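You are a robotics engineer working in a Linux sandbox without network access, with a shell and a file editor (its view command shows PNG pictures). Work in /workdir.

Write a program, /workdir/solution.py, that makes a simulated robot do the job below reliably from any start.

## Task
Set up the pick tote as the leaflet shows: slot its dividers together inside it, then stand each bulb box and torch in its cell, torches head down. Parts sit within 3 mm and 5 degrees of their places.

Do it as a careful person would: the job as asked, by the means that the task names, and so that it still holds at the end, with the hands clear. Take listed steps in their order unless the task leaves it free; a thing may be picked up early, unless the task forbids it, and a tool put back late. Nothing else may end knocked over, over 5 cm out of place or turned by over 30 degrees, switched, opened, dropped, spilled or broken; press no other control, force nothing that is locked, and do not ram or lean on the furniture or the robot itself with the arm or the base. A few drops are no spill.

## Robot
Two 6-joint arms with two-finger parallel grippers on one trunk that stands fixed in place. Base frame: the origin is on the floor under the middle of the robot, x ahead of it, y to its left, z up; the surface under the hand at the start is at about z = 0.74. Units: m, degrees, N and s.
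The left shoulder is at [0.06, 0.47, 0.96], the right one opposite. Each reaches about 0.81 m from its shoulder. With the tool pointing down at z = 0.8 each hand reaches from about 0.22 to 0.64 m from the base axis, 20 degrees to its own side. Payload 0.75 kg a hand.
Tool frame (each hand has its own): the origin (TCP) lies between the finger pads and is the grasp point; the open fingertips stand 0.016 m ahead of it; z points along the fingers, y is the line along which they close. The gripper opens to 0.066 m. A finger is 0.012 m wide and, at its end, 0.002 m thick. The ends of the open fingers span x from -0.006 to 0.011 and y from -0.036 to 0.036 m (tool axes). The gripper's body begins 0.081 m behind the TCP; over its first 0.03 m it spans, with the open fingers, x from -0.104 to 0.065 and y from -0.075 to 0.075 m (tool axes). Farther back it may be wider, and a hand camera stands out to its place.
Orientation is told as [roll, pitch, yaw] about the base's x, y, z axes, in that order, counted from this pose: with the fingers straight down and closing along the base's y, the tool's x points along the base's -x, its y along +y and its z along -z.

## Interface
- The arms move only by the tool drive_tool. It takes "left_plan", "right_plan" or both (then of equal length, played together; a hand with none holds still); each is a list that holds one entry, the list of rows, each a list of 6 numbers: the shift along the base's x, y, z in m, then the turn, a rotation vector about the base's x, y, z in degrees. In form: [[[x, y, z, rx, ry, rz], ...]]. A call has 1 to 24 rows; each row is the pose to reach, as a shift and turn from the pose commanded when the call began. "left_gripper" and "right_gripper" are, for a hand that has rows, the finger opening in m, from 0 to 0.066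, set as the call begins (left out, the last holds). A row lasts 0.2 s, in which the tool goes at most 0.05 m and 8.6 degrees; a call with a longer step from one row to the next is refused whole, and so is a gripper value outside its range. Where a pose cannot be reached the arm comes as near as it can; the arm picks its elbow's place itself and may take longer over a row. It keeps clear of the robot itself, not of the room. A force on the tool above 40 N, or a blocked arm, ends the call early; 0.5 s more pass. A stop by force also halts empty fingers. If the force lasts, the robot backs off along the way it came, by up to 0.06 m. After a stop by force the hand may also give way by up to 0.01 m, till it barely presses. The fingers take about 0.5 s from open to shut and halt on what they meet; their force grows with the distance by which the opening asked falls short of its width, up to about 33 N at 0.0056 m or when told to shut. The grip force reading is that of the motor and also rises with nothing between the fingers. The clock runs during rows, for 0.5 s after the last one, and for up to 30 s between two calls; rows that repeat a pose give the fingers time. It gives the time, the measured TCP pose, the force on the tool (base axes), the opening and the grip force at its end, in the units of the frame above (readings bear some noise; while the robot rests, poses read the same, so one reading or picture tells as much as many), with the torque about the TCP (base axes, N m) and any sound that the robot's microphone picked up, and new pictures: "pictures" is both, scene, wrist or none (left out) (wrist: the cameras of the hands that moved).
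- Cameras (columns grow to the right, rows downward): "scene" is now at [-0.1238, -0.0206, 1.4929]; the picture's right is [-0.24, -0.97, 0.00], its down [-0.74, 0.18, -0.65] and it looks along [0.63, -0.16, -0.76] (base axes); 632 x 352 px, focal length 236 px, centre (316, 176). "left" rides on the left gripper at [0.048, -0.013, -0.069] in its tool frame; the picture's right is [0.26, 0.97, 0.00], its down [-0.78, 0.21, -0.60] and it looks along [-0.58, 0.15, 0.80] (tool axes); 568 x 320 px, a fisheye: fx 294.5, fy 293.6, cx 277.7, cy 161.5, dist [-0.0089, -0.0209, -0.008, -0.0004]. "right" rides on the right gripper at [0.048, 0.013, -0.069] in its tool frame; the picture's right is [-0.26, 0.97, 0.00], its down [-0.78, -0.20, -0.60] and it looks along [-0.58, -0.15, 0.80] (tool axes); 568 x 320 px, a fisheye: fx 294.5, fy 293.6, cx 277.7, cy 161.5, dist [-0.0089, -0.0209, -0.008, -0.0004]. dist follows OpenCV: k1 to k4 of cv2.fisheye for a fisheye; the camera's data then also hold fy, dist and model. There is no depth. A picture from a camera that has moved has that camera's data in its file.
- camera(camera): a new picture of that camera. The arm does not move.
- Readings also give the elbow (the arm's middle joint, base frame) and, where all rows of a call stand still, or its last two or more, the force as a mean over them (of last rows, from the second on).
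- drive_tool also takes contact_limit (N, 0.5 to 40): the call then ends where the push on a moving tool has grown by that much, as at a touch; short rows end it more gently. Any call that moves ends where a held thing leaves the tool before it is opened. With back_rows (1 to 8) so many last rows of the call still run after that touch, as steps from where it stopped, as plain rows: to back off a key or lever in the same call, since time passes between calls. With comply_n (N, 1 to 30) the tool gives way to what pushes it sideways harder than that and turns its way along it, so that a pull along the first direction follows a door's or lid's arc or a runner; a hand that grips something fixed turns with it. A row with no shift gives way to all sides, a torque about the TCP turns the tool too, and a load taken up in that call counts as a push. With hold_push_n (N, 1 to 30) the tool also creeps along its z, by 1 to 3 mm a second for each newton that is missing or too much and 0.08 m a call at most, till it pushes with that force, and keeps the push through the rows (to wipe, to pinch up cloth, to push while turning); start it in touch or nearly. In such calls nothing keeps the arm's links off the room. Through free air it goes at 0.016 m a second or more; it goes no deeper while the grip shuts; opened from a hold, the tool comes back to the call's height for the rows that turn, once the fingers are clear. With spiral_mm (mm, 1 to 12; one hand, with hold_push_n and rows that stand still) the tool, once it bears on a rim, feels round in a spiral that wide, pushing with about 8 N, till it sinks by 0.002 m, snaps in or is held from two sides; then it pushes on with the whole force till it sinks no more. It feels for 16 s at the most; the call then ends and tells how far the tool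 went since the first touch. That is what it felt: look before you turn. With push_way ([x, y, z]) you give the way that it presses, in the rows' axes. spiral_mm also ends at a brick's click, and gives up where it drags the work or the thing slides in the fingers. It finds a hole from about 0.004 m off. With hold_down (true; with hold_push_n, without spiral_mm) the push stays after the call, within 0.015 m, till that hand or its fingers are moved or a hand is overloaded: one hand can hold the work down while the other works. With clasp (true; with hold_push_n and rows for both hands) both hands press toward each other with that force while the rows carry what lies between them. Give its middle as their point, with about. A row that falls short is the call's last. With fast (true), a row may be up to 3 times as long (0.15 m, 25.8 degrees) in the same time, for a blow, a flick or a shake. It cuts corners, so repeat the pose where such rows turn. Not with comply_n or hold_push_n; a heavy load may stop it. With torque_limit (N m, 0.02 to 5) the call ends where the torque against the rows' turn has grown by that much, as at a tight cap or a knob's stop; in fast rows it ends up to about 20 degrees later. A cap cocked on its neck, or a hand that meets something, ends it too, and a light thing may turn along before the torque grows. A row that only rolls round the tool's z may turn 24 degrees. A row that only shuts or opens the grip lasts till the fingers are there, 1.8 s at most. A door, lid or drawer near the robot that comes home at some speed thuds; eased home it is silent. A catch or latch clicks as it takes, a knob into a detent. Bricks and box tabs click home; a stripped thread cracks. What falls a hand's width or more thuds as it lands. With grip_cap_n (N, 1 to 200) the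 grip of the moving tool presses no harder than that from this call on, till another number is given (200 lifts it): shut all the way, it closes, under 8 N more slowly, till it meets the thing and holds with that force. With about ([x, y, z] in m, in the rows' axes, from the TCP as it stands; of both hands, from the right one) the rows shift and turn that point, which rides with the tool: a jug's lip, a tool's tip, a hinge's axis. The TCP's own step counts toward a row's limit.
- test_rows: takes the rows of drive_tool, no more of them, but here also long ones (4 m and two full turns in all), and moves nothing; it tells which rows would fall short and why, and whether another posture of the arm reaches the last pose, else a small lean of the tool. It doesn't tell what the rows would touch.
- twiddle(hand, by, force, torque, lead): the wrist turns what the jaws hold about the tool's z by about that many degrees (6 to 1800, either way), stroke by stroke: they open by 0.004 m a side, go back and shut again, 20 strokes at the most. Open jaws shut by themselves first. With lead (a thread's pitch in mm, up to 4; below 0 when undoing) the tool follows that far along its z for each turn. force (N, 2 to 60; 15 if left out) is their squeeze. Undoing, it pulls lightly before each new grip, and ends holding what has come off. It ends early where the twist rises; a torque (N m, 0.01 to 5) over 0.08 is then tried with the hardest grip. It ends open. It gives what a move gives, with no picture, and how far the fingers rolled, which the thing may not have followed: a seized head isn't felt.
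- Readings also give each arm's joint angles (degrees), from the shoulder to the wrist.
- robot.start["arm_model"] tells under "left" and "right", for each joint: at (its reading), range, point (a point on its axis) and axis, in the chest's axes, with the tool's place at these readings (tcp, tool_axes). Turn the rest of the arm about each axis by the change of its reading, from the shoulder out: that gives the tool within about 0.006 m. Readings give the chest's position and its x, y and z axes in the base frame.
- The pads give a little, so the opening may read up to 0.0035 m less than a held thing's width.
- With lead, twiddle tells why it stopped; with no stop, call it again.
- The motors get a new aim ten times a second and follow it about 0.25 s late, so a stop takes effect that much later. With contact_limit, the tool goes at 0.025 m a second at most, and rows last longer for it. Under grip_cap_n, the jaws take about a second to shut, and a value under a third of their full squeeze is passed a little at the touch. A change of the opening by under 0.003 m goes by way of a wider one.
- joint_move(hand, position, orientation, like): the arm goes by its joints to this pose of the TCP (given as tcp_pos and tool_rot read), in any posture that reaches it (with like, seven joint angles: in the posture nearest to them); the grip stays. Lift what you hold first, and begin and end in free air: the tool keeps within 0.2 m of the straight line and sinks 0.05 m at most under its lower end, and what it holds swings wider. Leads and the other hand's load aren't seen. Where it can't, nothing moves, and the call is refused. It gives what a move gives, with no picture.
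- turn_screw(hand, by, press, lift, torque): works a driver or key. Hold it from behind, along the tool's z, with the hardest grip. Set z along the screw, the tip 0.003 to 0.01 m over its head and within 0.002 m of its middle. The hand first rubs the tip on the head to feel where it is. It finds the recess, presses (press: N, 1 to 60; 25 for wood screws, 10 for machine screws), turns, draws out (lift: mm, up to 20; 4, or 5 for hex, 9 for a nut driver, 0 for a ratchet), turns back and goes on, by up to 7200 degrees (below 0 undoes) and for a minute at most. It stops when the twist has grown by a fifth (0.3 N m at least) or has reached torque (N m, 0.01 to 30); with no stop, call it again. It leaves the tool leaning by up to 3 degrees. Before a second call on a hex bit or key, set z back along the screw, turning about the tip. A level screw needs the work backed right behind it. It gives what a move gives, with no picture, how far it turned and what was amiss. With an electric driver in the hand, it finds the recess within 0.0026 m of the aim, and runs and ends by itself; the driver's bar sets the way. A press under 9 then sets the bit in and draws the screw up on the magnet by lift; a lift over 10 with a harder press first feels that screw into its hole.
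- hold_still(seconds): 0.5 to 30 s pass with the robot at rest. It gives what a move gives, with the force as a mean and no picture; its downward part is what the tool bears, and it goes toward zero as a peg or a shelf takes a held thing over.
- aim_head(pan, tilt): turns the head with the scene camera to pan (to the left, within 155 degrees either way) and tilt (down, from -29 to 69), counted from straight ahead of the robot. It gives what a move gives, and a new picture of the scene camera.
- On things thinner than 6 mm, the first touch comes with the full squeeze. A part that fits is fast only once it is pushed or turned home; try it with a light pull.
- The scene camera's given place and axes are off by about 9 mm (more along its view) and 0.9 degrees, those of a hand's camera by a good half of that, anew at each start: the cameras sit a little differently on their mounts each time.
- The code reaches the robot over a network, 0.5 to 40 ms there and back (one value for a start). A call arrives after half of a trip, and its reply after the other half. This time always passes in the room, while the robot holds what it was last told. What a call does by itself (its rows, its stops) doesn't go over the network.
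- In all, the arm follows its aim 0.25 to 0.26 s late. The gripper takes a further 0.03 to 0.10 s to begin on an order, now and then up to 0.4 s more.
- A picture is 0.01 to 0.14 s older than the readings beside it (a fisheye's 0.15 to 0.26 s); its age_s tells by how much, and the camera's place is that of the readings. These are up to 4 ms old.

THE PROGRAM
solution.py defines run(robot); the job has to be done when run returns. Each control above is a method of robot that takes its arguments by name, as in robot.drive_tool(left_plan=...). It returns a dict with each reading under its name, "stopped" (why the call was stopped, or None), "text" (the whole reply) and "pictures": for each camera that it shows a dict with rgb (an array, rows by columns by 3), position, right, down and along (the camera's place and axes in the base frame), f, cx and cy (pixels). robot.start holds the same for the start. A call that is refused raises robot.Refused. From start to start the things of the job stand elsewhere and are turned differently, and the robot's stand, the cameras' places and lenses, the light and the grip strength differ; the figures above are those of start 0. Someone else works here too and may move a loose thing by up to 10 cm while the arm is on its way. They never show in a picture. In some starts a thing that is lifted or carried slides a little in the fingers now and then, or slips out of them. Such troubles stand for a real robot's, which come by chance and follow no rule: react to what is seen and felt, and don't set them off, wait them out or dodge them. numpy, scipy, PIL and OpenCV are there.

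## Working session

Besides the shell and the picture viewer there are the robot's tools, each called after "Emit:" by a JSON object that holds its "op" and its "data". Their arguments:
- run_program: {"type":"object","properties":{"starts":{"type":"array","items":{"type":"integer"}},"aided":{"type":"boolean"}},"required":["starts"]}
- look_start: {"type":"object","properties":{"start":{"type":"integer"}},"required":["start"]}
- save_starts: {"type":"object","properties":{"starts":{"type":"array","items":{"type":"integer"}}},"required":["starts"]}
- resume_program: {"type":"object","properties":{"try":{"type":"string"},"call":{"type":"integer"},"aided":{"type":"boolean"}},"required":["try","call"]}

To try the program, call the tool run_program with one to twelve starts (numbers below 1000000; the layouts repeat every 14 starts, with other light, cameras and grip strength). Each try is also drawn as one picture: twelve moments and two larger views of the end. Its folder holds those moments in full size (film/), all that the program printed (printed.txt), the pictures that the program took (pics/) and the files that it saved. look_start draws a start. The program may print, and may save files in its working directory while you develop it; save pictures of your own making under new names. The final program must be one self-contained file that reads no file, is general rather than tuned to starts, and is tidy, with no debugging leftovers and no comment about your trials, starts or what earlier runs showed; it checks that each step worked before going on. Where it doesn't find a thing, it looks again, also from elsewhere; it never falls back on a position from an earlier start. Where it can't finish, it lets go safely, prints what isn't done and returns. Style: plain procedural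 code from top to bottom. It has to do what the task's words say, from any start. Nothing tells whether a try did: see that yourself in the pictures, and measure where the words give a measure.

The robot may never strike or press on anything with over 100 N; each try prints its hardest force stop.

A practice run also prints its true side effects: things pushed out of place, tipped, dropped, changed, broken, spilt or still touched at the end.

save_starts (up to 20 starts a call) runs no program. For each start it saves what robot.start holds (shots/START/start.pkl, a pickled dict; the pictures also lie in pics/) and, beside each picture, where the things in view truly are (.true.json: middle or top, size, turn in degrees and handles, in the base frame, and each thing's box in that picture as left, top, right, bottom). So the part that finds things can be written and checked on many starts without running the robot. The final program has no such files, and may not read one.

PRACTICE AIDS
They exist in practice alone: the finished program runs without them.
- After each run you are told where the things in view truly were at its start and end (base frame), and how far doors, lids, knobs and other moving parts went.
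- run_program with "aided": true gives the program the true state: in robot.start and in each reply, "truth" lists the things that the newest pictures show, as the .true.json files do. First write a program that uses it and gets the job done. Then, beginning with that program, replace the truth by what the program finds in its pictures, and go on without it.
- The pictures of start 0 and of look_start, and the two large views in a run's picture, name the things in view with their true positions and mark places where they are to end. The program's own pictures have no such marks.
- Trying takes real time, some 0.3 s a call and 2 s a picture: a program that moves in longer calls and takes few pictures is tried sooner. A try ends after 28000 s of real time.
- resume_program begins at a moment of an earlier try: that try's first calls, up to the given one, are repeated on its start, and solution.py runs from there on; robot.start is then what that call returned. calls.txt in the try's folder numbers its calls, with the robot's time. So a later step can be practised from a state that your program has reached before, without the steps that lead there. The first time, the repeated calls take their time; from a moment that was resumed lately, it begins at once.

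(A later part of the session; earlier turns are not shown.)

View /workdir/view/a.png

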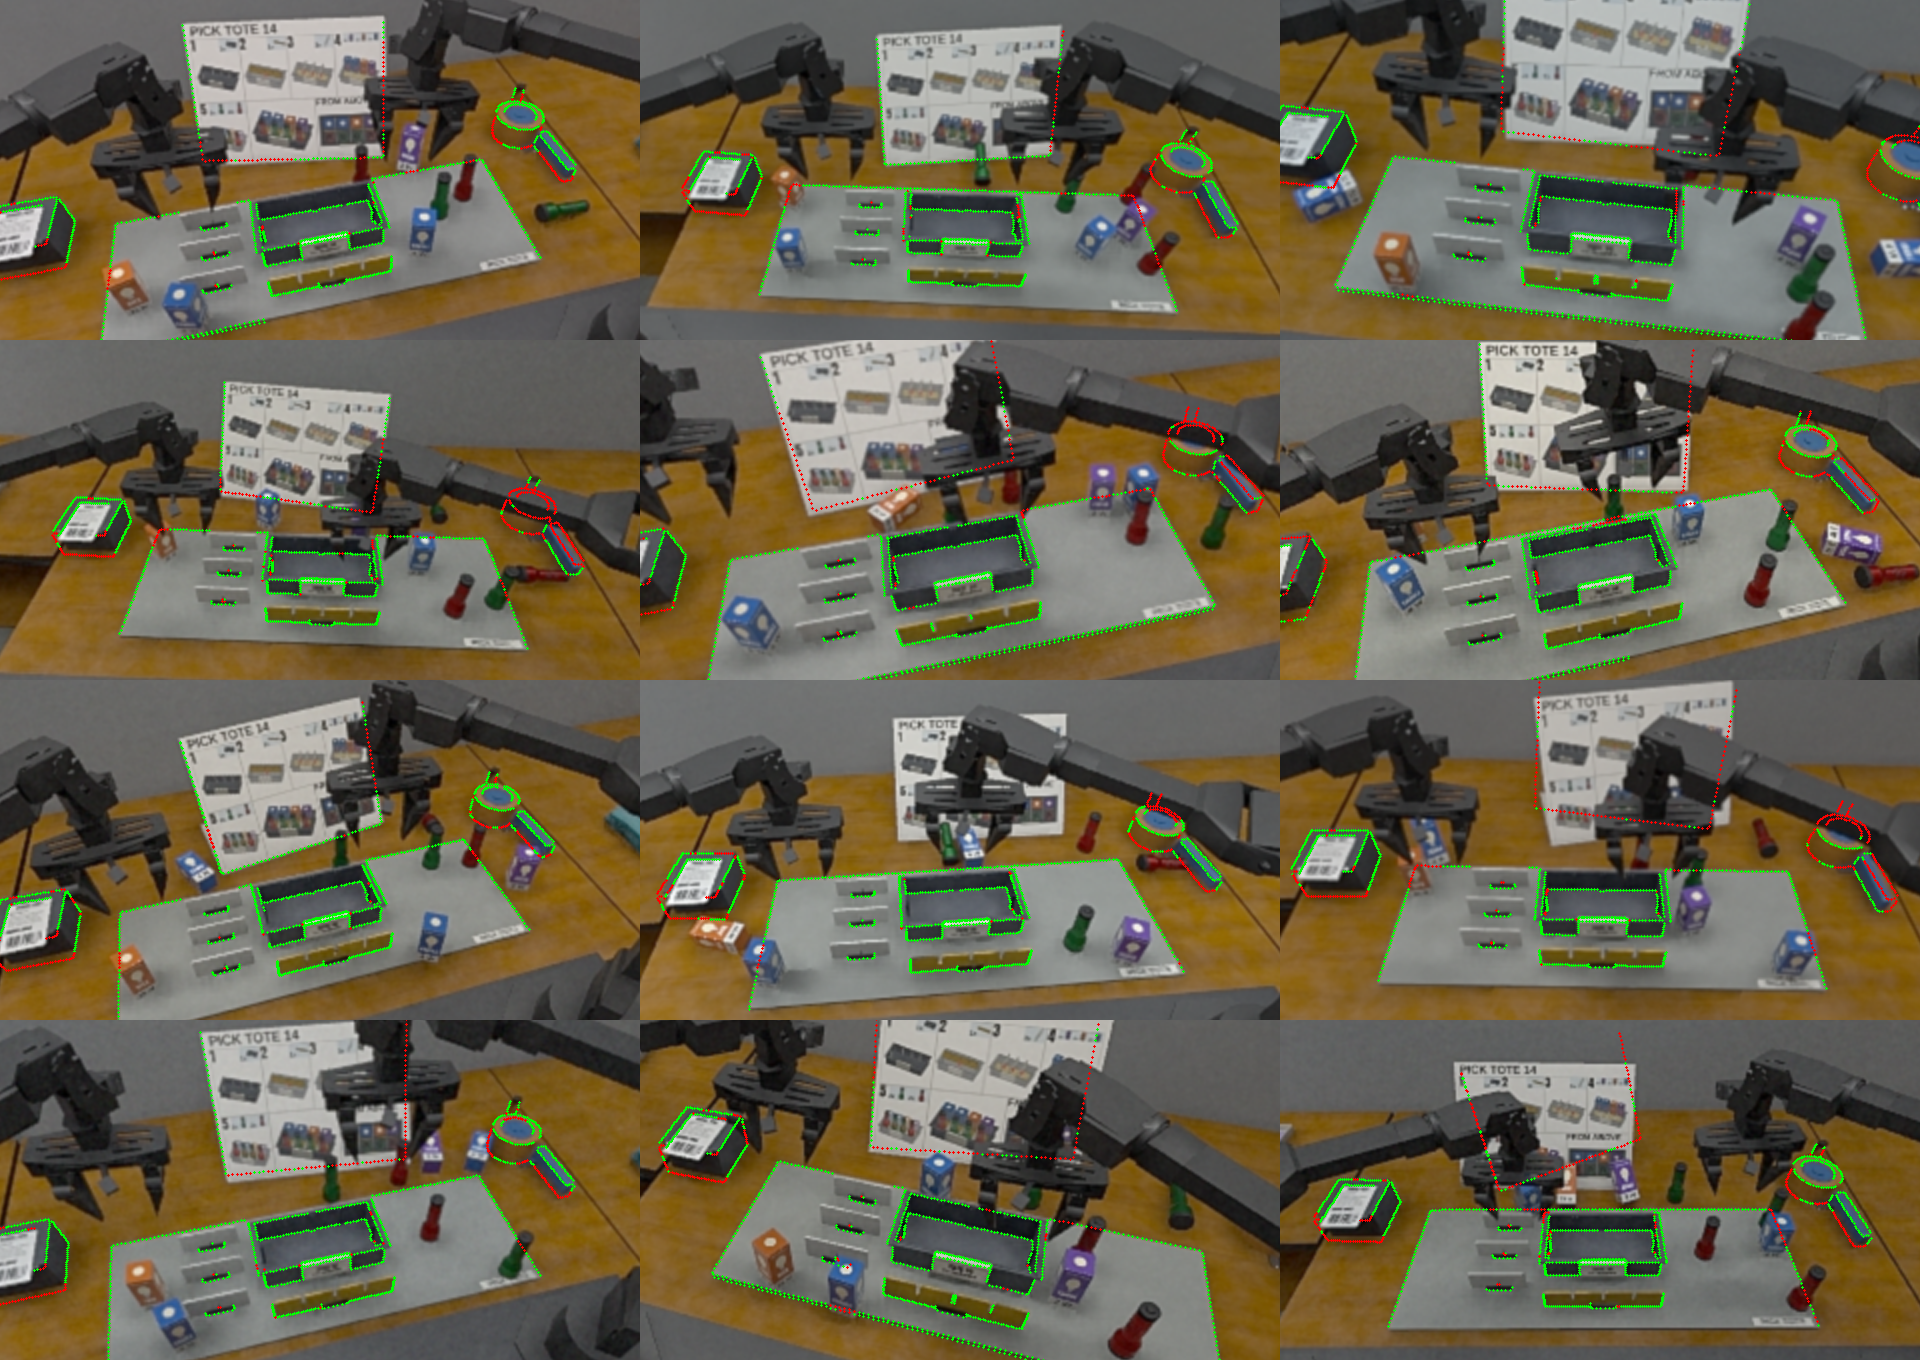

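Emit:
{"op": "run_program", "data": {"starts": [14,15,16,17,18,19,20,21,22,23,24,25]}}

```text
start 14: the program ran to its end; ended at 107 s after 27 calls; force stops 0; side effects: none; picture: runs/011_start14/film.png
truly, at the start (base frame, m): long divider middle [0.343, -0.08, 0.774], turned -90.0 degrees; short divider middle [0.383, 0.125, 0.774], turned -90.0 degrees; short divider middle [0.458, 0.125, 0.774], turned -90.0 degrees; short divider middle [0.533, 0.125, 0.774], turned -90.0 degrees; candle bulb box middle [0.379, -0.261, 0.796], turned 159.0 degrees; candle bulb box middle [0.32, 0.166, 0.796], turned -107.0 degrees; oven bulb box middle [0.385, 0.263, 0.796], turned -165.0 degrees; fridge bulb box middle [0.618, -0.317, 0.792], turned -123.0 degrees; red pocket torch middle [0.491, -0.394, 0.805], turned 166.0 degrees; green pocket torch middle [0.455, -0.326, 0.805], turned -179.0 degrees; green pocket torch middle [0.397, -0.579, 0.757], turned 155.0 degrees; red pocket torch middle [0.569, -0.191, 0.805], turned -176.0 degrees; pick tote middle [0.466, -0.08, 0.777], turned -90.0 degrees; tote kit board middle [0.443, -0.08, 0.751], turned -90.0 degrees
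truly, at the end (base frame, m): long divider middle [0.343, -0.08, 0.774], turned -90.0 degrees; short divider middle [0.383, 0.125, 0.774], turned -90.0 degrees; short divider middle [0.458, 0.125, 0.774], turned -90.0 degrees; short divider middle [0.533, 0.125, 0.774], turned -90.0 degrees; candle bulb box middle [0.379, -0.261, 0.796], turned 159.0 degrees; candle bulb box middle [0.32, 0.166, 0.796], turned -107.0 degrees; oven bulb box middle [0.385, 0.263, 0.796], turned -165.0 degrees; fridge bulb box middle [0.618, -0.317, 0.792], turned -123.0 degrees; red pocket torch middle [0.491, -0.394, 0.805], turned 166.0 degrees; green pocket torch middle [0.455, -0.326, 0.805], turned -179.0 degrees; green pocket torch middle [0.397, -0.579, 0.757], turned 155.0 degrees; red pocket torch middle [0.569, -0.191, 0.805], turned -176.0 degrees; shipping label middle [0.543, 0.465, 0.815], turned -90.0 degrees; label feeder middle [0.569, 0.465, 0.777], turned -90.0 degrees

start 15: the program ran to its end; ended at 104 s after 27 calls; force stops 0; side effects: none; picture: runs/011_start15/film.png
truly, at the start (base frame, m): long divider middle [0.293, -0.08, 0.774], turned -90.0 degrees; short divider middle [0.333, 0.125, 0.774], turned -90.0 degrees; short divider middle [0.408, 0.125, 0.774], turned -90.0 degrees; short divider middle [0.483, 0.125, 0.774], turned -90.0 degrees; candle bulb box middle [0.375, -0.336, 0.796], turned 129.0 degrees; candle bulb box middle [0.323, 0.26, 0.796], turned 6.0 degrees; oven bulb box middle [0.483, 0.302, 0.796], turned 69.0 degrees; fridge bulb box middle [0.42, -0.424, 0.796], turned -48.0 degrees; red pocket torch middle [0.345, -0.451, 0.805], turned 38.0 degrees; green pocket torch middle [0.497, -0.312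, 0.805], turned -85.0 degrees; green pocket torch middle [0.608, -0.13, 0.772], turned -101.0 degrees; red pocket torch middle [0.523, -0.463, 0.805], turned -147.0 degrees; pick tote middle [0.415, -0.08, 0.777], turned -90.0 degrees; tote kit board middle [0.393, -0.08, 0.751], turned -90.0 degrees; shipping label middle [0.493, 0.465, 0.815], turned -90.0 degrees; label feeder middle [0.519, 0.465, 0.777], turned -90.0 degrees
truly, at the end (base frame, m): long divider middle [0.293, -0.08, 0.774], turned -90.0 degrees; short divider middle [0.333, 0.125, 0.774], turned -90.0 degrees; short divider middle [0.408, 0.125, 0.774], turned -90.0 degrees; short divider middle [0.483, 0.125, 0.774], turned -90.0 degrees; candle bulb box middle [0.375, -0.336, 0.796], turned 129.0 degrees; candle bulb box middle [0.323, 0.26, 0.796], turned 6.0 degrees; oven bulb box middle [0.483, 0.302, 0.796], turned 69.0 degrees; fridge bulb box middle [0.42, -0.424, 0.796], turned -48.0 degrees; red pocket torch middle [0.345, -0.451, 0.805], turned 38.0 degrees; green pocket torch middle [0.497, -0.312, 0.805], turned -85.0 degrees; green pocket torch middle [0.608, -0.13, 0.772], turned -101.0 degrees; red pocket torch middle [0.523, -0.463, 0.805], turned -147.0 degrees; shipping label middle [0.493, 0.465, 0.815], turned -90.0 degrees; label feeder middle [0.519, 0.465, 0.777], turned -90.0 degrees

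start 16: the program ran to its end; ended at 107 s after 25 calls; force stops 0; side effects: none; picture: runs/011_start16/film.png
truly, at the start (base frame, m): long divider middle [0.343, 0.02, 0.774], turned -90.0 degrees; short divider middle [0.383, 0.225, 0.774], turned -90.0 degrees; short divider middle [0.458, 0.225, 0.774], turned -90.0 degrees; short divider middle [0.533, 0.225, 0.774], turned -90.0 degrees; candle bulb box middle [0.464, -0.467, 0.761], turned 98.0 degrees; candle bulb box middle [0.466, 0.491, 0.761], turned -50.0 degrees; oven bulb box middle [0.324, 0.314, 0.796], turned 2.0 degrees; fridge bulb box middle [0.453, -0.284, 0.796], turned 155.0 degrees; red pocket torch middle [0.303, -0.279, 0.805], turned 180.0 degrees; green pocket torch middle [0.383, -0.292, 0.805], turned -21.0 degrees; green pocket torch middle [0.617, -0.266, 0.796], turned 102.0 degrees; red pocket torch middle [0.626, -0.123, 0.796], turned 93.0 degrees; pick tote middle [0.465, 0.02, 0.777], turned -90.0 degrees; tote kit board middle [0.443, 0.02, 0.751], turned -90.0 degrees
truly, at the end (base frame, m): long divider middle [0.343, 0.02, 0.774], turned -90.0 degrees; short divider middle [0.383, 0.225, 0.774], turned -90.0 degrees; short divider middle [0.458, 0.225, 0.774], turned -90.0 degrees; short divider middle [0.533, 0.225, 0.774], turned -90.0 degrees; candle bulb box middle [0.464, -0.467, 0.761], turned 98.0 degrees; candle bulb box middle [0.466, 0.491, 0.761], turned -50.0 degrees; oven bulb box middle [0.324, 0.314, 0.796], turned 2.0 degrees; fridge bulb box middle [0.453, -0.284, 0.796], turned 155.0 degrees; red pocket torch middle [0.303, -0.279, 0.805], turned 180.0 degrees; green pocket torch middle [0.383, -0.292, 0.805],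 turned -21.0 degrees; green pocket torch middle [0.617, -0.266, 0.796], turned 102.0 degrees; red pocket torch middle [0.626, -0.123, 0.796], turned 93.0 degrees; shipping label middle [0.543, 0.565, 0.815], turned -90.0 degrees; label feeder middle [0.569, 0.565, 0.777], turned -90.0 degrees

start 17: the program ran to its end; ended at 99 s after 25 calls; force stops 0; side effects: none; picture: runs/011_start17/film.png
truly, at the start (base frame, m): long divider middle [0.343, -0.03, 0.774], turned -90.0 degrees; short divider middle [0.383, 0.175, 0.774], turned -90.0 degrees; short divider middle [0.458, 0.175, 0.774], turned -90.0 degrees; short divider middle [0.533, 0.175, 0.774], turned -90.0 degrees; candle bulb box middle [0.49, -0.247, 0.796], turned -95.0 degrees; candle bulb box middle [0.63, 0.101, 0.787], turned 147.0 degrees; oven bulb box middle [0.507, 0.331, 0.796], turned 50.0 degrees; fridge bulb box middle [0.635, -0.13, 0.767], turned 85.0 degrees; red pocket torch middle [0.38, -0.304, 0.805], turned -121.0 degrees; green pocket torch middle [0.697, -0.33, 0.757], turned 83.0 degrees; green pocket torch middle [0.404, -0.396, 0.805], turned -59.0 degrees; red pocket torch middle [0.476, -0.524, 0.757], turned -178.0 degrees; pick tote middle [0.465, -0.03, 0.777], turned -90.0 degrees; tote kit board middle [0.443, -0.03, 0.751], turned -90.0 degrees; shipping label middle [0.543, 0.515, 0.815], turned -90.0 degrees; label feeder middle [0.569, 0.515, 0.777], turned -90.0 degrees
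truly, at the end (base frame, m): long divider middle [0.343, -0.03, 0.774], turned -90.0 degrees; short divider middle [0.383, 0.175, 0.774], turned -90.0 degrees; short divider middle [0.458, 0.175, 0.774], turned -90.0 degrees; short divider middle [0.533, 0.175, 0.774], turned -90.0 degrees; candle bulb box middle [0.49, -0.247, 0.796], turned -95.0 degrees; candle bulb box middle [0.63, 0.101, 0.787], turned 147.0 degrees; oven bulb box middle [0.507, 0.331, 0.796], turned 50.0 degrees; fridge bulb box middle [0.635, -0.13, 0.767], turned 85.0 degrees; red pocket torch middle [0.38, -0.304, 0.805], turned -121.0 degrees; green pocket torch middle [0.697, -0.33, 0.757], turned 83.0 degrees; green pocket torch middle [0.404, -0.396, 0.805], turned -59.0 degrees; red pocket torch middle [0.476, -0.524, 0.757], turned -178.0 degrees; shipping label middle [0.543, 0.515, 0.815], turned -90.0 degrees; label feeder middle [0.569, 0.515, 0.777], turned -90.0 degrees

start 18: the program ran to its end; ended at 98 s after 24 calls; force stops 0; side effects: none; picture: runs/011_start18/film.png
truly, at the start (base frame, m): long divider middle [0.343, -0.03, 0.774], turned -90.0 degrees; short divider middle [0.383, 0.175, 0.774], turned -90.0 degrees; short divider middle [0.458, 0.175, 0.774], turned -90.0 degrees; short divider middle [0.533, 0.175, 0.774], turned -90.0 degrees; candle bulb box middle [0.538, -0.381, 0.796], turned -173.0 degrees; candle bulb box middle [0.396, 0.291, 0.796], turned -23.0 degrees; oven bulb box middle [0.635, 0.069, 0.761], turned 136.0 degrees; fridge bulb box middle [0.556, -0.311, 0.796], turned 76.0 degrees; red pocket torch middle [0.634, -0.156, 0.796], turned 178.0 degrees; green pocket torch middle [0.58, -0.035,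 0.805], turned 75.0 degrees; green pocket torch middle [0.434, -0.49, 0.796], turned -85.0 degrees; red pocket torch middle [0.469, -0.355, 0.805], turned 16.0 degrees; pick tote middle [0.465, -0.03, 0.777], turned -90.0 degrees; tote kit board middle [0.443, -0.03, 0.751], turned -90.0 degrees
truly, at the end (base frame, m): long divider middle [0.343, -0.03, 0.774], turned -90.0 degrees; short divider middle [0.383, 0.175, 0.774], turned -90.0 degrees; short divider middle [0.458, 0.175, 0.774], turned -90.0 degrees; short divider middle [0.533, 0.175, 0.774], turned -90.0 degrees; candle bulb box middle [0.538, -0.381, 0.796], turned -173.0 degrees; candle bulb box middle [0.396, 0.291, 0.796], turned -23.0 degrees; oven bulb box middle [0.635, 0.069, 0.761], turned 136.0 degrees; fridge bulb box middle [0.556, -0.311, 0.796], turned 76.0 degrees; red pocket torch middle [0.634, -0.156, 0.796], turned 178.0 degrees; green pocket torch middle [0.58, -0.035, 0.805], turned 75.0 degrees; green pocket torch middle [0.434, -0.49, 0.796], turned -85.0 degrees; red pocket torch middle [0.469, -0.355, 0.805], turned 16.0 degrees; shipping label middle [0.543, 0.515, 0.815], turned -90.0 degrees; label feeder middle [0.569, 0.515, 0.777], turned -90.0 degrees

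start 19: the program crashed; ended at 58 s after 16 calls; force stops 0; side effects: none; picture: runs/011_start19/film.png
truly, at the start (base frame, m): long divider middle [0.293, -0.13, 0.774], turned -90.0 degrees; short divider middle [0.333, 0.075, 0.774], turned -90.0 degrees; short divider middle [0.408, 0.075, 0.774], turned -90.0 degrees; short divider middle [0.483, 0.075, 0.774], turned -90.0 degrees; candle bulb box middle [0.456, -0.308, 0.796], turned -179.0 degrees; candle bulb box middle [0.432, 0.195, 0.796], turned 35.0 degrees; oven bulb box middle [0.587, 0.198, 0.787], turned 105.0 degrees; fridge bulb box middle [0.358, -0.602, 0.761], turned -116.0 degrees; red pocket torch middle [0.298, -0.382, 0.805], turned -48.0 degrees; green pocket torch middle [0.536, -0.188, 0.805], turned 81.0 degrees; green pocket torch middle [0.4, -0.473, 0.805], turned -171.0 degrees; red pocket torch middle [0.282, -0.634, 0.758], turned -179.0 degrees; pick tote middle [0.415, -0.13, 0.777], turned -90.0 degrees; tote kit board middle [0.393, -0.13, 0.751], turned -90.0 degrees
truly, at the end (base frame, m): long divider middle [0.293, -0.13, 0.774], turned -90.0 degrees; short divider middle [0.333, 0.075, 0.774], turned -90.0 degrees; short divider middle [0.408, 0.075, 0.774], turned -90.0 degrees; short divider middle [0.483, 0.075, 0.774], turned -90.0 degrees; candle bulb box middle [0.456, -0.308, 0.796], turned -179.0 degrees; candle bulb box middle [0.432, 0.195, 0.796], turned 35.0 degrees; oven bulb box middle [0.587, 0.198, 0.787], turned 105.0 degrees; fridge bulb box middle [0.358, -0.602, 0.761], turned -116.0 degrees; red pocket torch middle [0.298, -0.382, 0.805], turned -48.0 degrees; green pocket torch middle [0.536, -0.188, 0.805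], turned 81.0 degrees; green pocket torch middle [0.4, -0.473, 0.805], turned -171.0 degrees; red pocket torch middle [0.282, -0.634, 0.758], turned -179.0 degrees; shipping label middle [0.493, 0.415, 0.815], turned -90.0 degrees; label feeder middle [0.519, 0.415, 0.777], turned -90.0 degrees; pick tote middle [0.415, -0.13, 0.777], turned -90.0 degrees; tote kit board middle [0.393, -0.13, 0.751], turned -90.0 degrees
Traceback (most recent call last):
  File "solution.py", line 1085, in run
    park(arm,things)
    ~~~~^^^^^^^^^^^^
  File "solution.py", line 862, in park
    travel(arm, things, PARKED)
    ~~~~~~^^^^^^^^^^^^^^^^^^^^^
  File "solution.py", line 854, in travel
    return follow(arm, corners, 0.75 if arm["load"] is None else 0.6, **options)
  File "solution.py", line 780, in follow
    stopped = send(arm, aims + aims[-1:] * 3 * ("pictures" in options), **options)
  File "solution.py", line 763, in send
    take_reply(arm, arm["robot"].drive_tool(**{hand + "_plan": [steps.tolist()]}, **extra))
                    ~~~~~~~~~~~~~~~~~~~~~~~^^^^^^^^^^^^^^^^^^^^^^^^^^^^^^^^^^^^^^^^^^^^^^^
Refused: row 1 steps farther than a row can; nothing moved

start 20: the program ran to its end; ended at 98 s after 25 calls; force stops 0; side effects: none; picture: runs/011_start20/film.png
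truly, at the start (base frame, m): long divider middle [0.343, -0.18, 0.774], turned -90.0 degrees; short divider middle [0.383, 0.025, 0.774], turned -90.0 degrees; short divider middle [0.458, 0.025, 0.774], turned -90.0 degrees; short divider middle [0.533, 0.025, 0.774], turned -90.0 degrees; candle bulb box middle [0.311, -0.358, 0.796], turned 59.0 degrees; candle bulb box middle [0.648, 0.054, 0.761], turned 117.0 degrees; oven bulb box middle [0.39, 0.176, 0.796], turned -67.0 degrees; fridge bulb box middle [0.43, -0.631, 0.787], turned -27.0 degrees; red pocket torch middle [0.51, -0.555, 0.805], turned -112.0 degrees; green pocket torch middle [0.575, -0.262, 0.805], turned -11.0 degrees; green pocket torch middle [0.531, -0.465, 0.805], turned 136.0 degrees; red pocket torch middle [0.692, -0.522, 0.757], turned 80.0 degrees; pick tote middle [0.465, -0.18, 0.777], turned -90.0 degrees; tote kit board middle [0.443, -0.18, 0.751], turned -90.0 degrees; tote leaflet middle [0.772, -0.194, 0.873], turned -80.0 degrees; shipping label middle [0.543, 0.365, 0.815], turned -90.0 degrees
truly, at the end (base frame, m): long divider middle [0.343, -0.18, 0.774], turned -90.0 degrees; short divider middle [0.383, 0.025, 0.774], turned -90.0 degrees; short divider middle [0.458, 0.025, 0.774], turned -90.0 degrees; short divider middle [0.533, 0.025, 0.774], turned -90.0 degrees; candle bulb box middle [0.311, -0.358, 0.796], turned 59.0 degrees; candle bulb box middle [0.648, 0.054, 0.761], turned 117.0 degrees; oven bulb box middle [0.39, 0.176, 0.796], turned -67.0 degrees; fridge bulb box middle [0.43, -0.631, 0.787], turned -27.0 degrees; red pocket torch middle [0.51, -0.555, 0.805], turned -112.0 degrees; green pocket torch middle [0.575, -0.262, 0.805], turned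 -11.0 degrees; green pocket torch middle [0.531, -0.465, 0.805], turned 136.0 degrees; red pocket torch middle [0.692, -0.522, 0.757], turned 80.0 degrees; shipping label middle [0.543, 0.365, 0.815], turned -90.0 degrees; label feeder middle [0.569, 0.365, 0.777], turned -90.0 degrees

start 21: the program ran to its end; ended at 94 s after 24 calls; force stops 0; side effects: none; picture: runs/011_start21/film.png
truly, at the start (base frame, m): long divider middle [0.293, -0.13, 0.774], turned -90.0 degrees; short divider middle [0.333, 0.075, 0.774], turned -90.0 degrees; short divider middle [0.408, 0.075, 0.774], turned -90.0 degrees; short divider middle [0.483, 0.075, 0.774], turned -90.0 degrees; candle bulb box middle [0.59, -0.179, 0.761], turned -97.0 degrees; candle bulb box middle [0.303, 0.24, 0.796], turned -101.0 degrees; oven bulb box middle [0.395, 0.356, 0.761], turned -16.0 degrees; fridge bulb box middle [0.293, -0.427, 0.796], turned -23.0 degrees; red pocket torch middle [0.509, -0.624, 0.757], turned -5.0 degrees; green pocket torch middle [0.604, -0.127, 0.772], turned -77.0 degrees; green pocket torch middle [0.326, -0.343, 0.805], turned 69.0 degrees; red pocket torch middle [0.589, -0.469, 0.796], turned -37.0 degrees; pick tote middle [0.415, -0.13, 0.777], turned -90.0 degrees; tote kit board middle [0.393, -0.13, 0.751], turned -90.0 degrees; shipping label middle [0.493, 0.415, 0.815], turned -90.0 degrees; label feeder middle [0.519, 0.415, 0.777], turned -90.0 degrees
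truly, at the end (base frame, m): long divider middle [0.293, -0.13, 0.774], turned -90.0 degrees; short divider middle [0.333, 0.075, 0.774], turned -90.0 degrees; short divider middle [0.408, 0.075, 0.774], turned -90.0 degrees; short divider middle [0.483, 0.075, 0.774], turned -90.0 degrees; candle bulb box middle [0.59, -0.179, 0.761], turned -97.0 degrees; candle bulb box middle [0.303, 0.24, 0.796], turned -101.0 degrees; oven bulb box middle [0.395, 0.356, 0.761], turned -16.0 degrees; fridge bulb box middle [0.293, -0.427, 0.796], turned -23.0 degrees; red pocket torch middle [0.509, -0.624, 0.757], turned -5.0 degrees; green pocket torch middle [0.604, -0.127, 0.772], turned -77.0 degrees; green pocket torch middle [0.326, -0.343, 0.805], turned 69.0 degrees; red pocket torch middle [0.589, -0.469, 0.796], turned -37.0 degrees; shipping label middle [0.493, 0.415, 0.815], turned -90.0 degrees; label feeder middle [0.519, 0.415, 0.777], turned -90.0 degrees

start 22: the program ran to its end; ended at 98 s after 25 calls; force stops 0; side effects: none; picture: runs/011_start22/film.png
truly, at the start (base frame, m): long divider middle [0.343, -0.03, 0.774], turned -90.0 degrees; short divider middle [0.383, 0.175, 0.774], turned -90.0 degrees; short divider middle [0.458, 0.175, 0.774], turned -90.0 degrees; short divider middle [0.533, 0.175, 0.774], turned -90.0 degrees; candle bulb box middle [0.337, -0.36, 0.796], turned -5.0 degrees; candle bulb box middle [0.618, 0.333, 0.792], turned 32.0 degrees; oven bulb box middle [0.522, 0.339, 0.796], turned -167.0 degrees; fridge bulb box middle [0.432, -0.197, 0.796], turned 17.0 degrees; red pocket torch middle [0.579, -0.11, 0.805], turned -56.0 degrees; green pocket torch middle [0.617, -0.206,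 0.796], turned -36.0 degrees; green pocket torch middle [0.528, -0.215, 0.805], turned 14.0 degrees; red pocket torch middle [0.689, -0.395, 0.757], turned 96.0 degrees; pick tote middle [0.465, -0.03, 0.777], turned -90.0 degrees; folded teal t-shirt middle [0.47, -0.902, 0.771], turned -89.0 degrees; tote kit board middle [0.443, -0.03, 0.751], turned -90.0 degrees; folded teal t-shirt middle [0.473, -0.898, 0.75], turned -91.0 degrees
truly, at the end (base frame, m): long divider middle [0.343, -0.03, 0.774], turned -90.0 degrees; short divider middle [0.383, 0.175, 0.774], turned -90.0 degrees; short divider middle [0.458, 0.175, 0.774], turned -90.0 degrees; short divider middle [0.533, 0.175, 0.774], turned -90.0 degrees; candle bulb box middle [0.337, -0.36, 0.796], turned -5.0 degrees; candle bulb box middle [0.618, 0.333, 0.792], turned 32.0 degrees; oven bulb box middle [0.522, 0.339, 0.796], turned -167.0 degrees; fridge bulb box middle [0.432, -0.197, 0.796], turned 17.0 degrees; red pocket torch middle [0.579, -0.11, 0.805], turned -56.0 degrees; green pocket torch middle [0.617, -0.206, 0.796], turned -36.0 degrees; green pocket torch middle [0.528, -0.215, 0.805], turned 14.0 degrees; red pocket torch middle [0.689, -0.395, 0.757], turned 96.0 degrees; shipping label middle [0.543, 0.515, 0.815], turned -90.0 degrees; label feeder middle [0.569, 0.515, 0.777], turned -90.0 degrees

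start 23: the program ran to its end; ended at 112 s after 28 calls; force stops 0; side effects: none; picture: runs/011_start23/film.png
truly, at the start (base frame, m): long divider middle [0.293, -0.13, 0.774], turned -90.0 degrees; short divider middle [0.333, 0.075, 0.774], turned -90.0 degrees; short divider middle [0.408, 0.075, 0.774], turned -90.0 degrees; short divider middle [0.483, 0.075, 0.774], turned -90.0 degrees; candle bulb box middle [0.6, -0.556, 0.761], turned 145.0 degrees; candle bulb box middle [0.29, 0.142, 0.796], turned -74.0 degrees; oven bulb box middle [0.384, 0.187, 0.796], turned 178.0 degrees; fridge bulb box middle [0.626, -0.444, 0.761], turned -15.0 degrees; red pocket torch middle [0.401, -0.357, 0.805], turned 91.0 degrees; green pocket torch middle [0.566, -0.193, 0.796], turned 39.0 degrees; green pocket torch middle [0.277, -0.474, 0.805], turned -130.0 degrees; red pocket torch middle [0.576, -0.352, 0.796], turned -66.0 degrees; pick tote middle [0.415, -0.13, 0.777], turned -90.0 degrees; tote kit board middle [0.393, -0.13, 0.751], turned -90.0 degrees; tote leaflet middle [0.739, -0.196, 0.873], turned -96.0 degrees
truly, at the end (base frame, m): long divider middle [0.293, -0.13, 0.774], turned -90.0 degrees; short divider middle [0.333, 0.075, 0.774], turned -90.0 degrees; short divider middle [0.408, 0.075, 0.774], turned -90.0 degrees; short divider middle [0.483, 0.075, 0.774], turned -90.0 degrees; candle bulb box middle [0.6, -0.556, 0.761], turned 145.0 degrees; candle bulb box middle [0.29, 0.142, 0.796], turned -74.0 degrees; oven bulb box middle [0.384, 0.187, 0.796], turned 178.0 degrees; fridge bulb box middle [0.626, -0.444, 0.761], turned -15.0 degrees; red pocket torch middle [0.401, -0.357, 0.805], turned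 91.0 degrees; green pocket torch middle [0.566, -0.193, 0.796], turned 39.0 degrees; green pocket torch middle [0.277, -0.474, 0.805], turned -130.0 degrees; red pocket torch middle [0.576, -0.352, 0.796], turned -66.0 degrees; shipping label middle [0.493, 0.415, 0.815], turned -90.0 degrees; label feeder middle [0.519, 0.415, 0.777], turned -90.0 degrees

start 24: the program ran to its end; ended at 94 s after 24 calls; force stops 0; side effects: none; picture: runs/011_start24/film.png
truly, at the start (base frame, m): long divider middle [0.343, 0.02, 0.774], turned -90.0 degrees; short divider middle [0.383, 0.225, 0.774], turned -90.0 degrees; short divider middle [0.458, 0.225, 0.774], turned -90.0 degrees; short divider middle [0.533, 0.225, 0.774], turned -90.0 degrees; candle bulb box middle [0.575, 0.096, 0.796], turned 60.0 degrees; candle bulb box middle [0.308, 0.182, 0.796], turned -4.0 degrees; oven bulb box middle [0.324, 0.31, 0.796], turned 150.0 degrees; fridge bulb box middle [0.422, -0.149, 0.796], turned 177.0 degrees; red pocket torch middle [0.353, -0.239, 0.805], turned -30.0 degrees; green pocket torch middle [0.626, -0.079, 0.796], turned -88.0 degrees; green pocket torch middle [0.69, -0.347, 0.757], turned 85.0 degrees; red pocket torch middle [0.497, -0.169, 0.805], turned 8.0 degrees; pick tote middle [0.465, 0.02, 0.777], turned -90.0 degrees; tote kit board middle [0.443, 0.02, 0.751], turned -90.0 degrees
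truly, at the end (base frame, m): long divider middle [0.343, 0.02, 0.774], turned -90.0 degrees; short divider middle [0.383, 0.225, 0.774], turned -90.0 degrees; short divider middle [0.458, 0.225, 0.774], turned -90.0 degrees; short divider middle [0.533, 0.225, 0.774], turned -90.0 degrees; candle bulb box middle [0.575, 0.096, 0.796], turned 60.0 degrees; candle bulb box middle [0.308, 0.182, 0.796], turned -4.0 degrees; oven bulb box middle [0.324, 0.31, 0.796], turned 150.0 degrees; fridge bulb box middle [0.422, -0.149, 0.796], turned 177.0 degrees; red pocket torch middle [0.353, -0.239, 0.805], turned -30.0 degrees; green pocket torch middle [0.626, -0.079, 0.796], turned -88.0 degrees; green pocket torch middle [0.69, -0.347, 0.757], turned 85.0 degrees; red pocket torch middle [0.497, -0.169, 0.805], turned 8.0 degrees; shipping label middle [0.543, 0.565, 0.815], turned -90.0 degrees; label feeder middle [0.569, 0.565, 0.777], turned -90.0 degrees

start 25: the program ran to its end; ended at 97 s after 26 calls; force stops 0; side effects: none; picture: runs/011_start25/film.png
truly, at the start (base frame, m): long divider middle [0.293, -0.03, 0.774], turned -90.0 degrees; short divider middle [0.333, 0.175, 0.774], turned -90.0 degrees; short divider middle [0.408, 0.175, 0.774], turned -90.0 degrees; short divider middle [0.483, 0.175, 0.774], turned -90.0 degrees; candle bulb box middle [0.423, -0.388, 0.796], turned -94.0 degrees; candle bulb box middle [0.531, 0.133, 0.796], turned -50.0 degrees; oven bulb box middle [0.586, 0.049, 0.784], turned -1.0 degrees; fridge bulb box middle [0.593, -0.085, 0.79], turned -68.0 degrees; red pocket torch middle [0.413, -0.247, 0.805], turned 165.0 degrees; green pocket torch middle [0.489, -0.407, 0.805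], turned 160.0 degrees; green pocket torch middle [0.58, -0.211, 0.796], turned 20.0 degrees; red pocket torch middle [0.298, -0.406, 0.805], turned -66.0 degrees; pick tote middle [0.416, -0.03, 0.777], turned -90.0 degrees; tote kit board middle [0.393, -0.03, 0.751], turned -90.0 degrees; tote leaflet middle [0.708, 0.102, 0.873], turned -92.0 degrees
truly, at the end (base frame, m): long divider middle [0.293, -0.03, 0.774], turned -90.0 degrees; short divider middle [0.333, 0.175, 0.774], turned -90.0 degrees; short divider middle [0.408, 0.175, 0.774], turned -90.0 degrees; short divider middle [0.483, 0.175, 0.774], turned -90.0 degrees; candle bulb box middle [0.423, -0.388, 0.796], turned -94.0 degrees; candle bulb box middle [0.531, 0.133, 0.796], turned -50.0 degrees; oven bulb box middle [0.586, 0.049, 0.784], turned -1.0 degrees; fridge bulb box middle [0.593, -0.085, 0.79], turned -68.0 degrees; red pocket torch middle [0.413, -0.247, 0.805], turned 165.0 degrees; green pocket torch middle [0.489, -0.407, 0.805], turned 160.0 degrees; green pocket torch middle [0.58, -0.211, 0.796], turned 20.0 degrees; red pocket torch middle [0.298, -0.406, 0.805], turned -66.0 degrees; shipping label middle [0.493, 0.515, 0.815], turned -90.0 degrees; label feeder middle [0.519, 0.515, 0.777], turned -90.0 degrees
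```

```bash
cd /workdir && cut -c1-150 runs/011_start19/dbg.txt | tail -14; grep -c False runs/011_start*/dbg.txt | tr '\n' ' '; grep STOP runs/011*/dbg.txt; tail -5 runs/011_start19/calls.txt; ls runs/011_start19/pics | tail -4; cat runs/011_start19/pics/$(ls runs/011_start19/pics | grep json | tail -1)
```

```text
kit [ 0.39 -0.12  0.75] -0.3566709547015875 0.6440091777615423
leaflet [ 0.65 -0.15  0.74] -14.105334054609122 0.4907352006290126
gun [ 0.61 -0.65  0.74] 4.63023019821771 0.2645051874513581
feeder [0.52 0.43 0.74] -7.263360557524155 0.3468697270521723
fingers right 156 156 [ 2.06  0.91 -3.19 -0.33 -0.03 -0.08]
   anchor right blur 60.7 [(336, 421), (337, 423), (336, 421)] [-6.13 14.59  1.08 -1.87 -5.18  2.14] True
   anchor right blur 12.0 [(464, 555), (464, 555), (462, 555)] [ 0.74 -0.24  0.18 -0.18  0.26 -0.  ] True
   anchor right blur 5.2 [(272, 313)] [-0.77 -0.66 -0.61 -0.05 -0.02  0.08] True
   anchor right blur 3.7 [(538, 686)] [-0.52 -0.02 -0.11  0.1   0.02 -0.02] True
   anchor right blur 3.7 [(183, 223)] [-0.04  0.47  0.3  -0.15 -0.2  -0.06] True
   anchor right blur 4.1 [(310, 410), (310, 410), (310, 410)] [ 0.29  0.16  0.17 -0.16 -0.15  0.11] True
   anchor right blur 3.0 [(127, 217)] [ 0.52  0.65  0.17  0.48 -0.15 -0.05] False
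   anchor right blur 3.0 [(127, 217)] [ 0.52  0.65  0.17  0.48 -0.15 -0.05] False
right True
runs/011_start14/dbg.txt:0 runs/011_start15/dbg.txt:0 runs/011_start16/dbg.txt:0 runs/011_start17/dbg.txt:0 runs/011_start18/dbg.txt:0 runs/011_start19/dbg.txt:2 runs/011_start20/dbg.txt:0 runs/011_start21/dbg.txt:0 runs/011_start22/dbg.txt:0 runs/011_start23/dbg.txt:4 runs/011_start24/dbg.txt:0 runs/011_start25/dbg.txt:1 11 41.2 s drive_tool
12 45.1 s drive_tool
13 48.7 s drive_tool
14 52.0 s drive_tool
15 54.2 s drive_tool
019_right.json
019_right.png
021_right.json
021_right.png
{"position": [0.1254, -0.4236, 0.9684], "right": [0.1357, 0.9542, 0.2666], "down": [0.8168, -0.2601, 0.515], "along": [0.5607, 0.1479, -0.8147], "f": 294.5, "cx": 277.7, "cy": 161.5, "fy": 293.6, "dist": [-0.0089, -0.0209, -0.008, -0.0004], "model": "fisheye", "age_s": 0.234}
```

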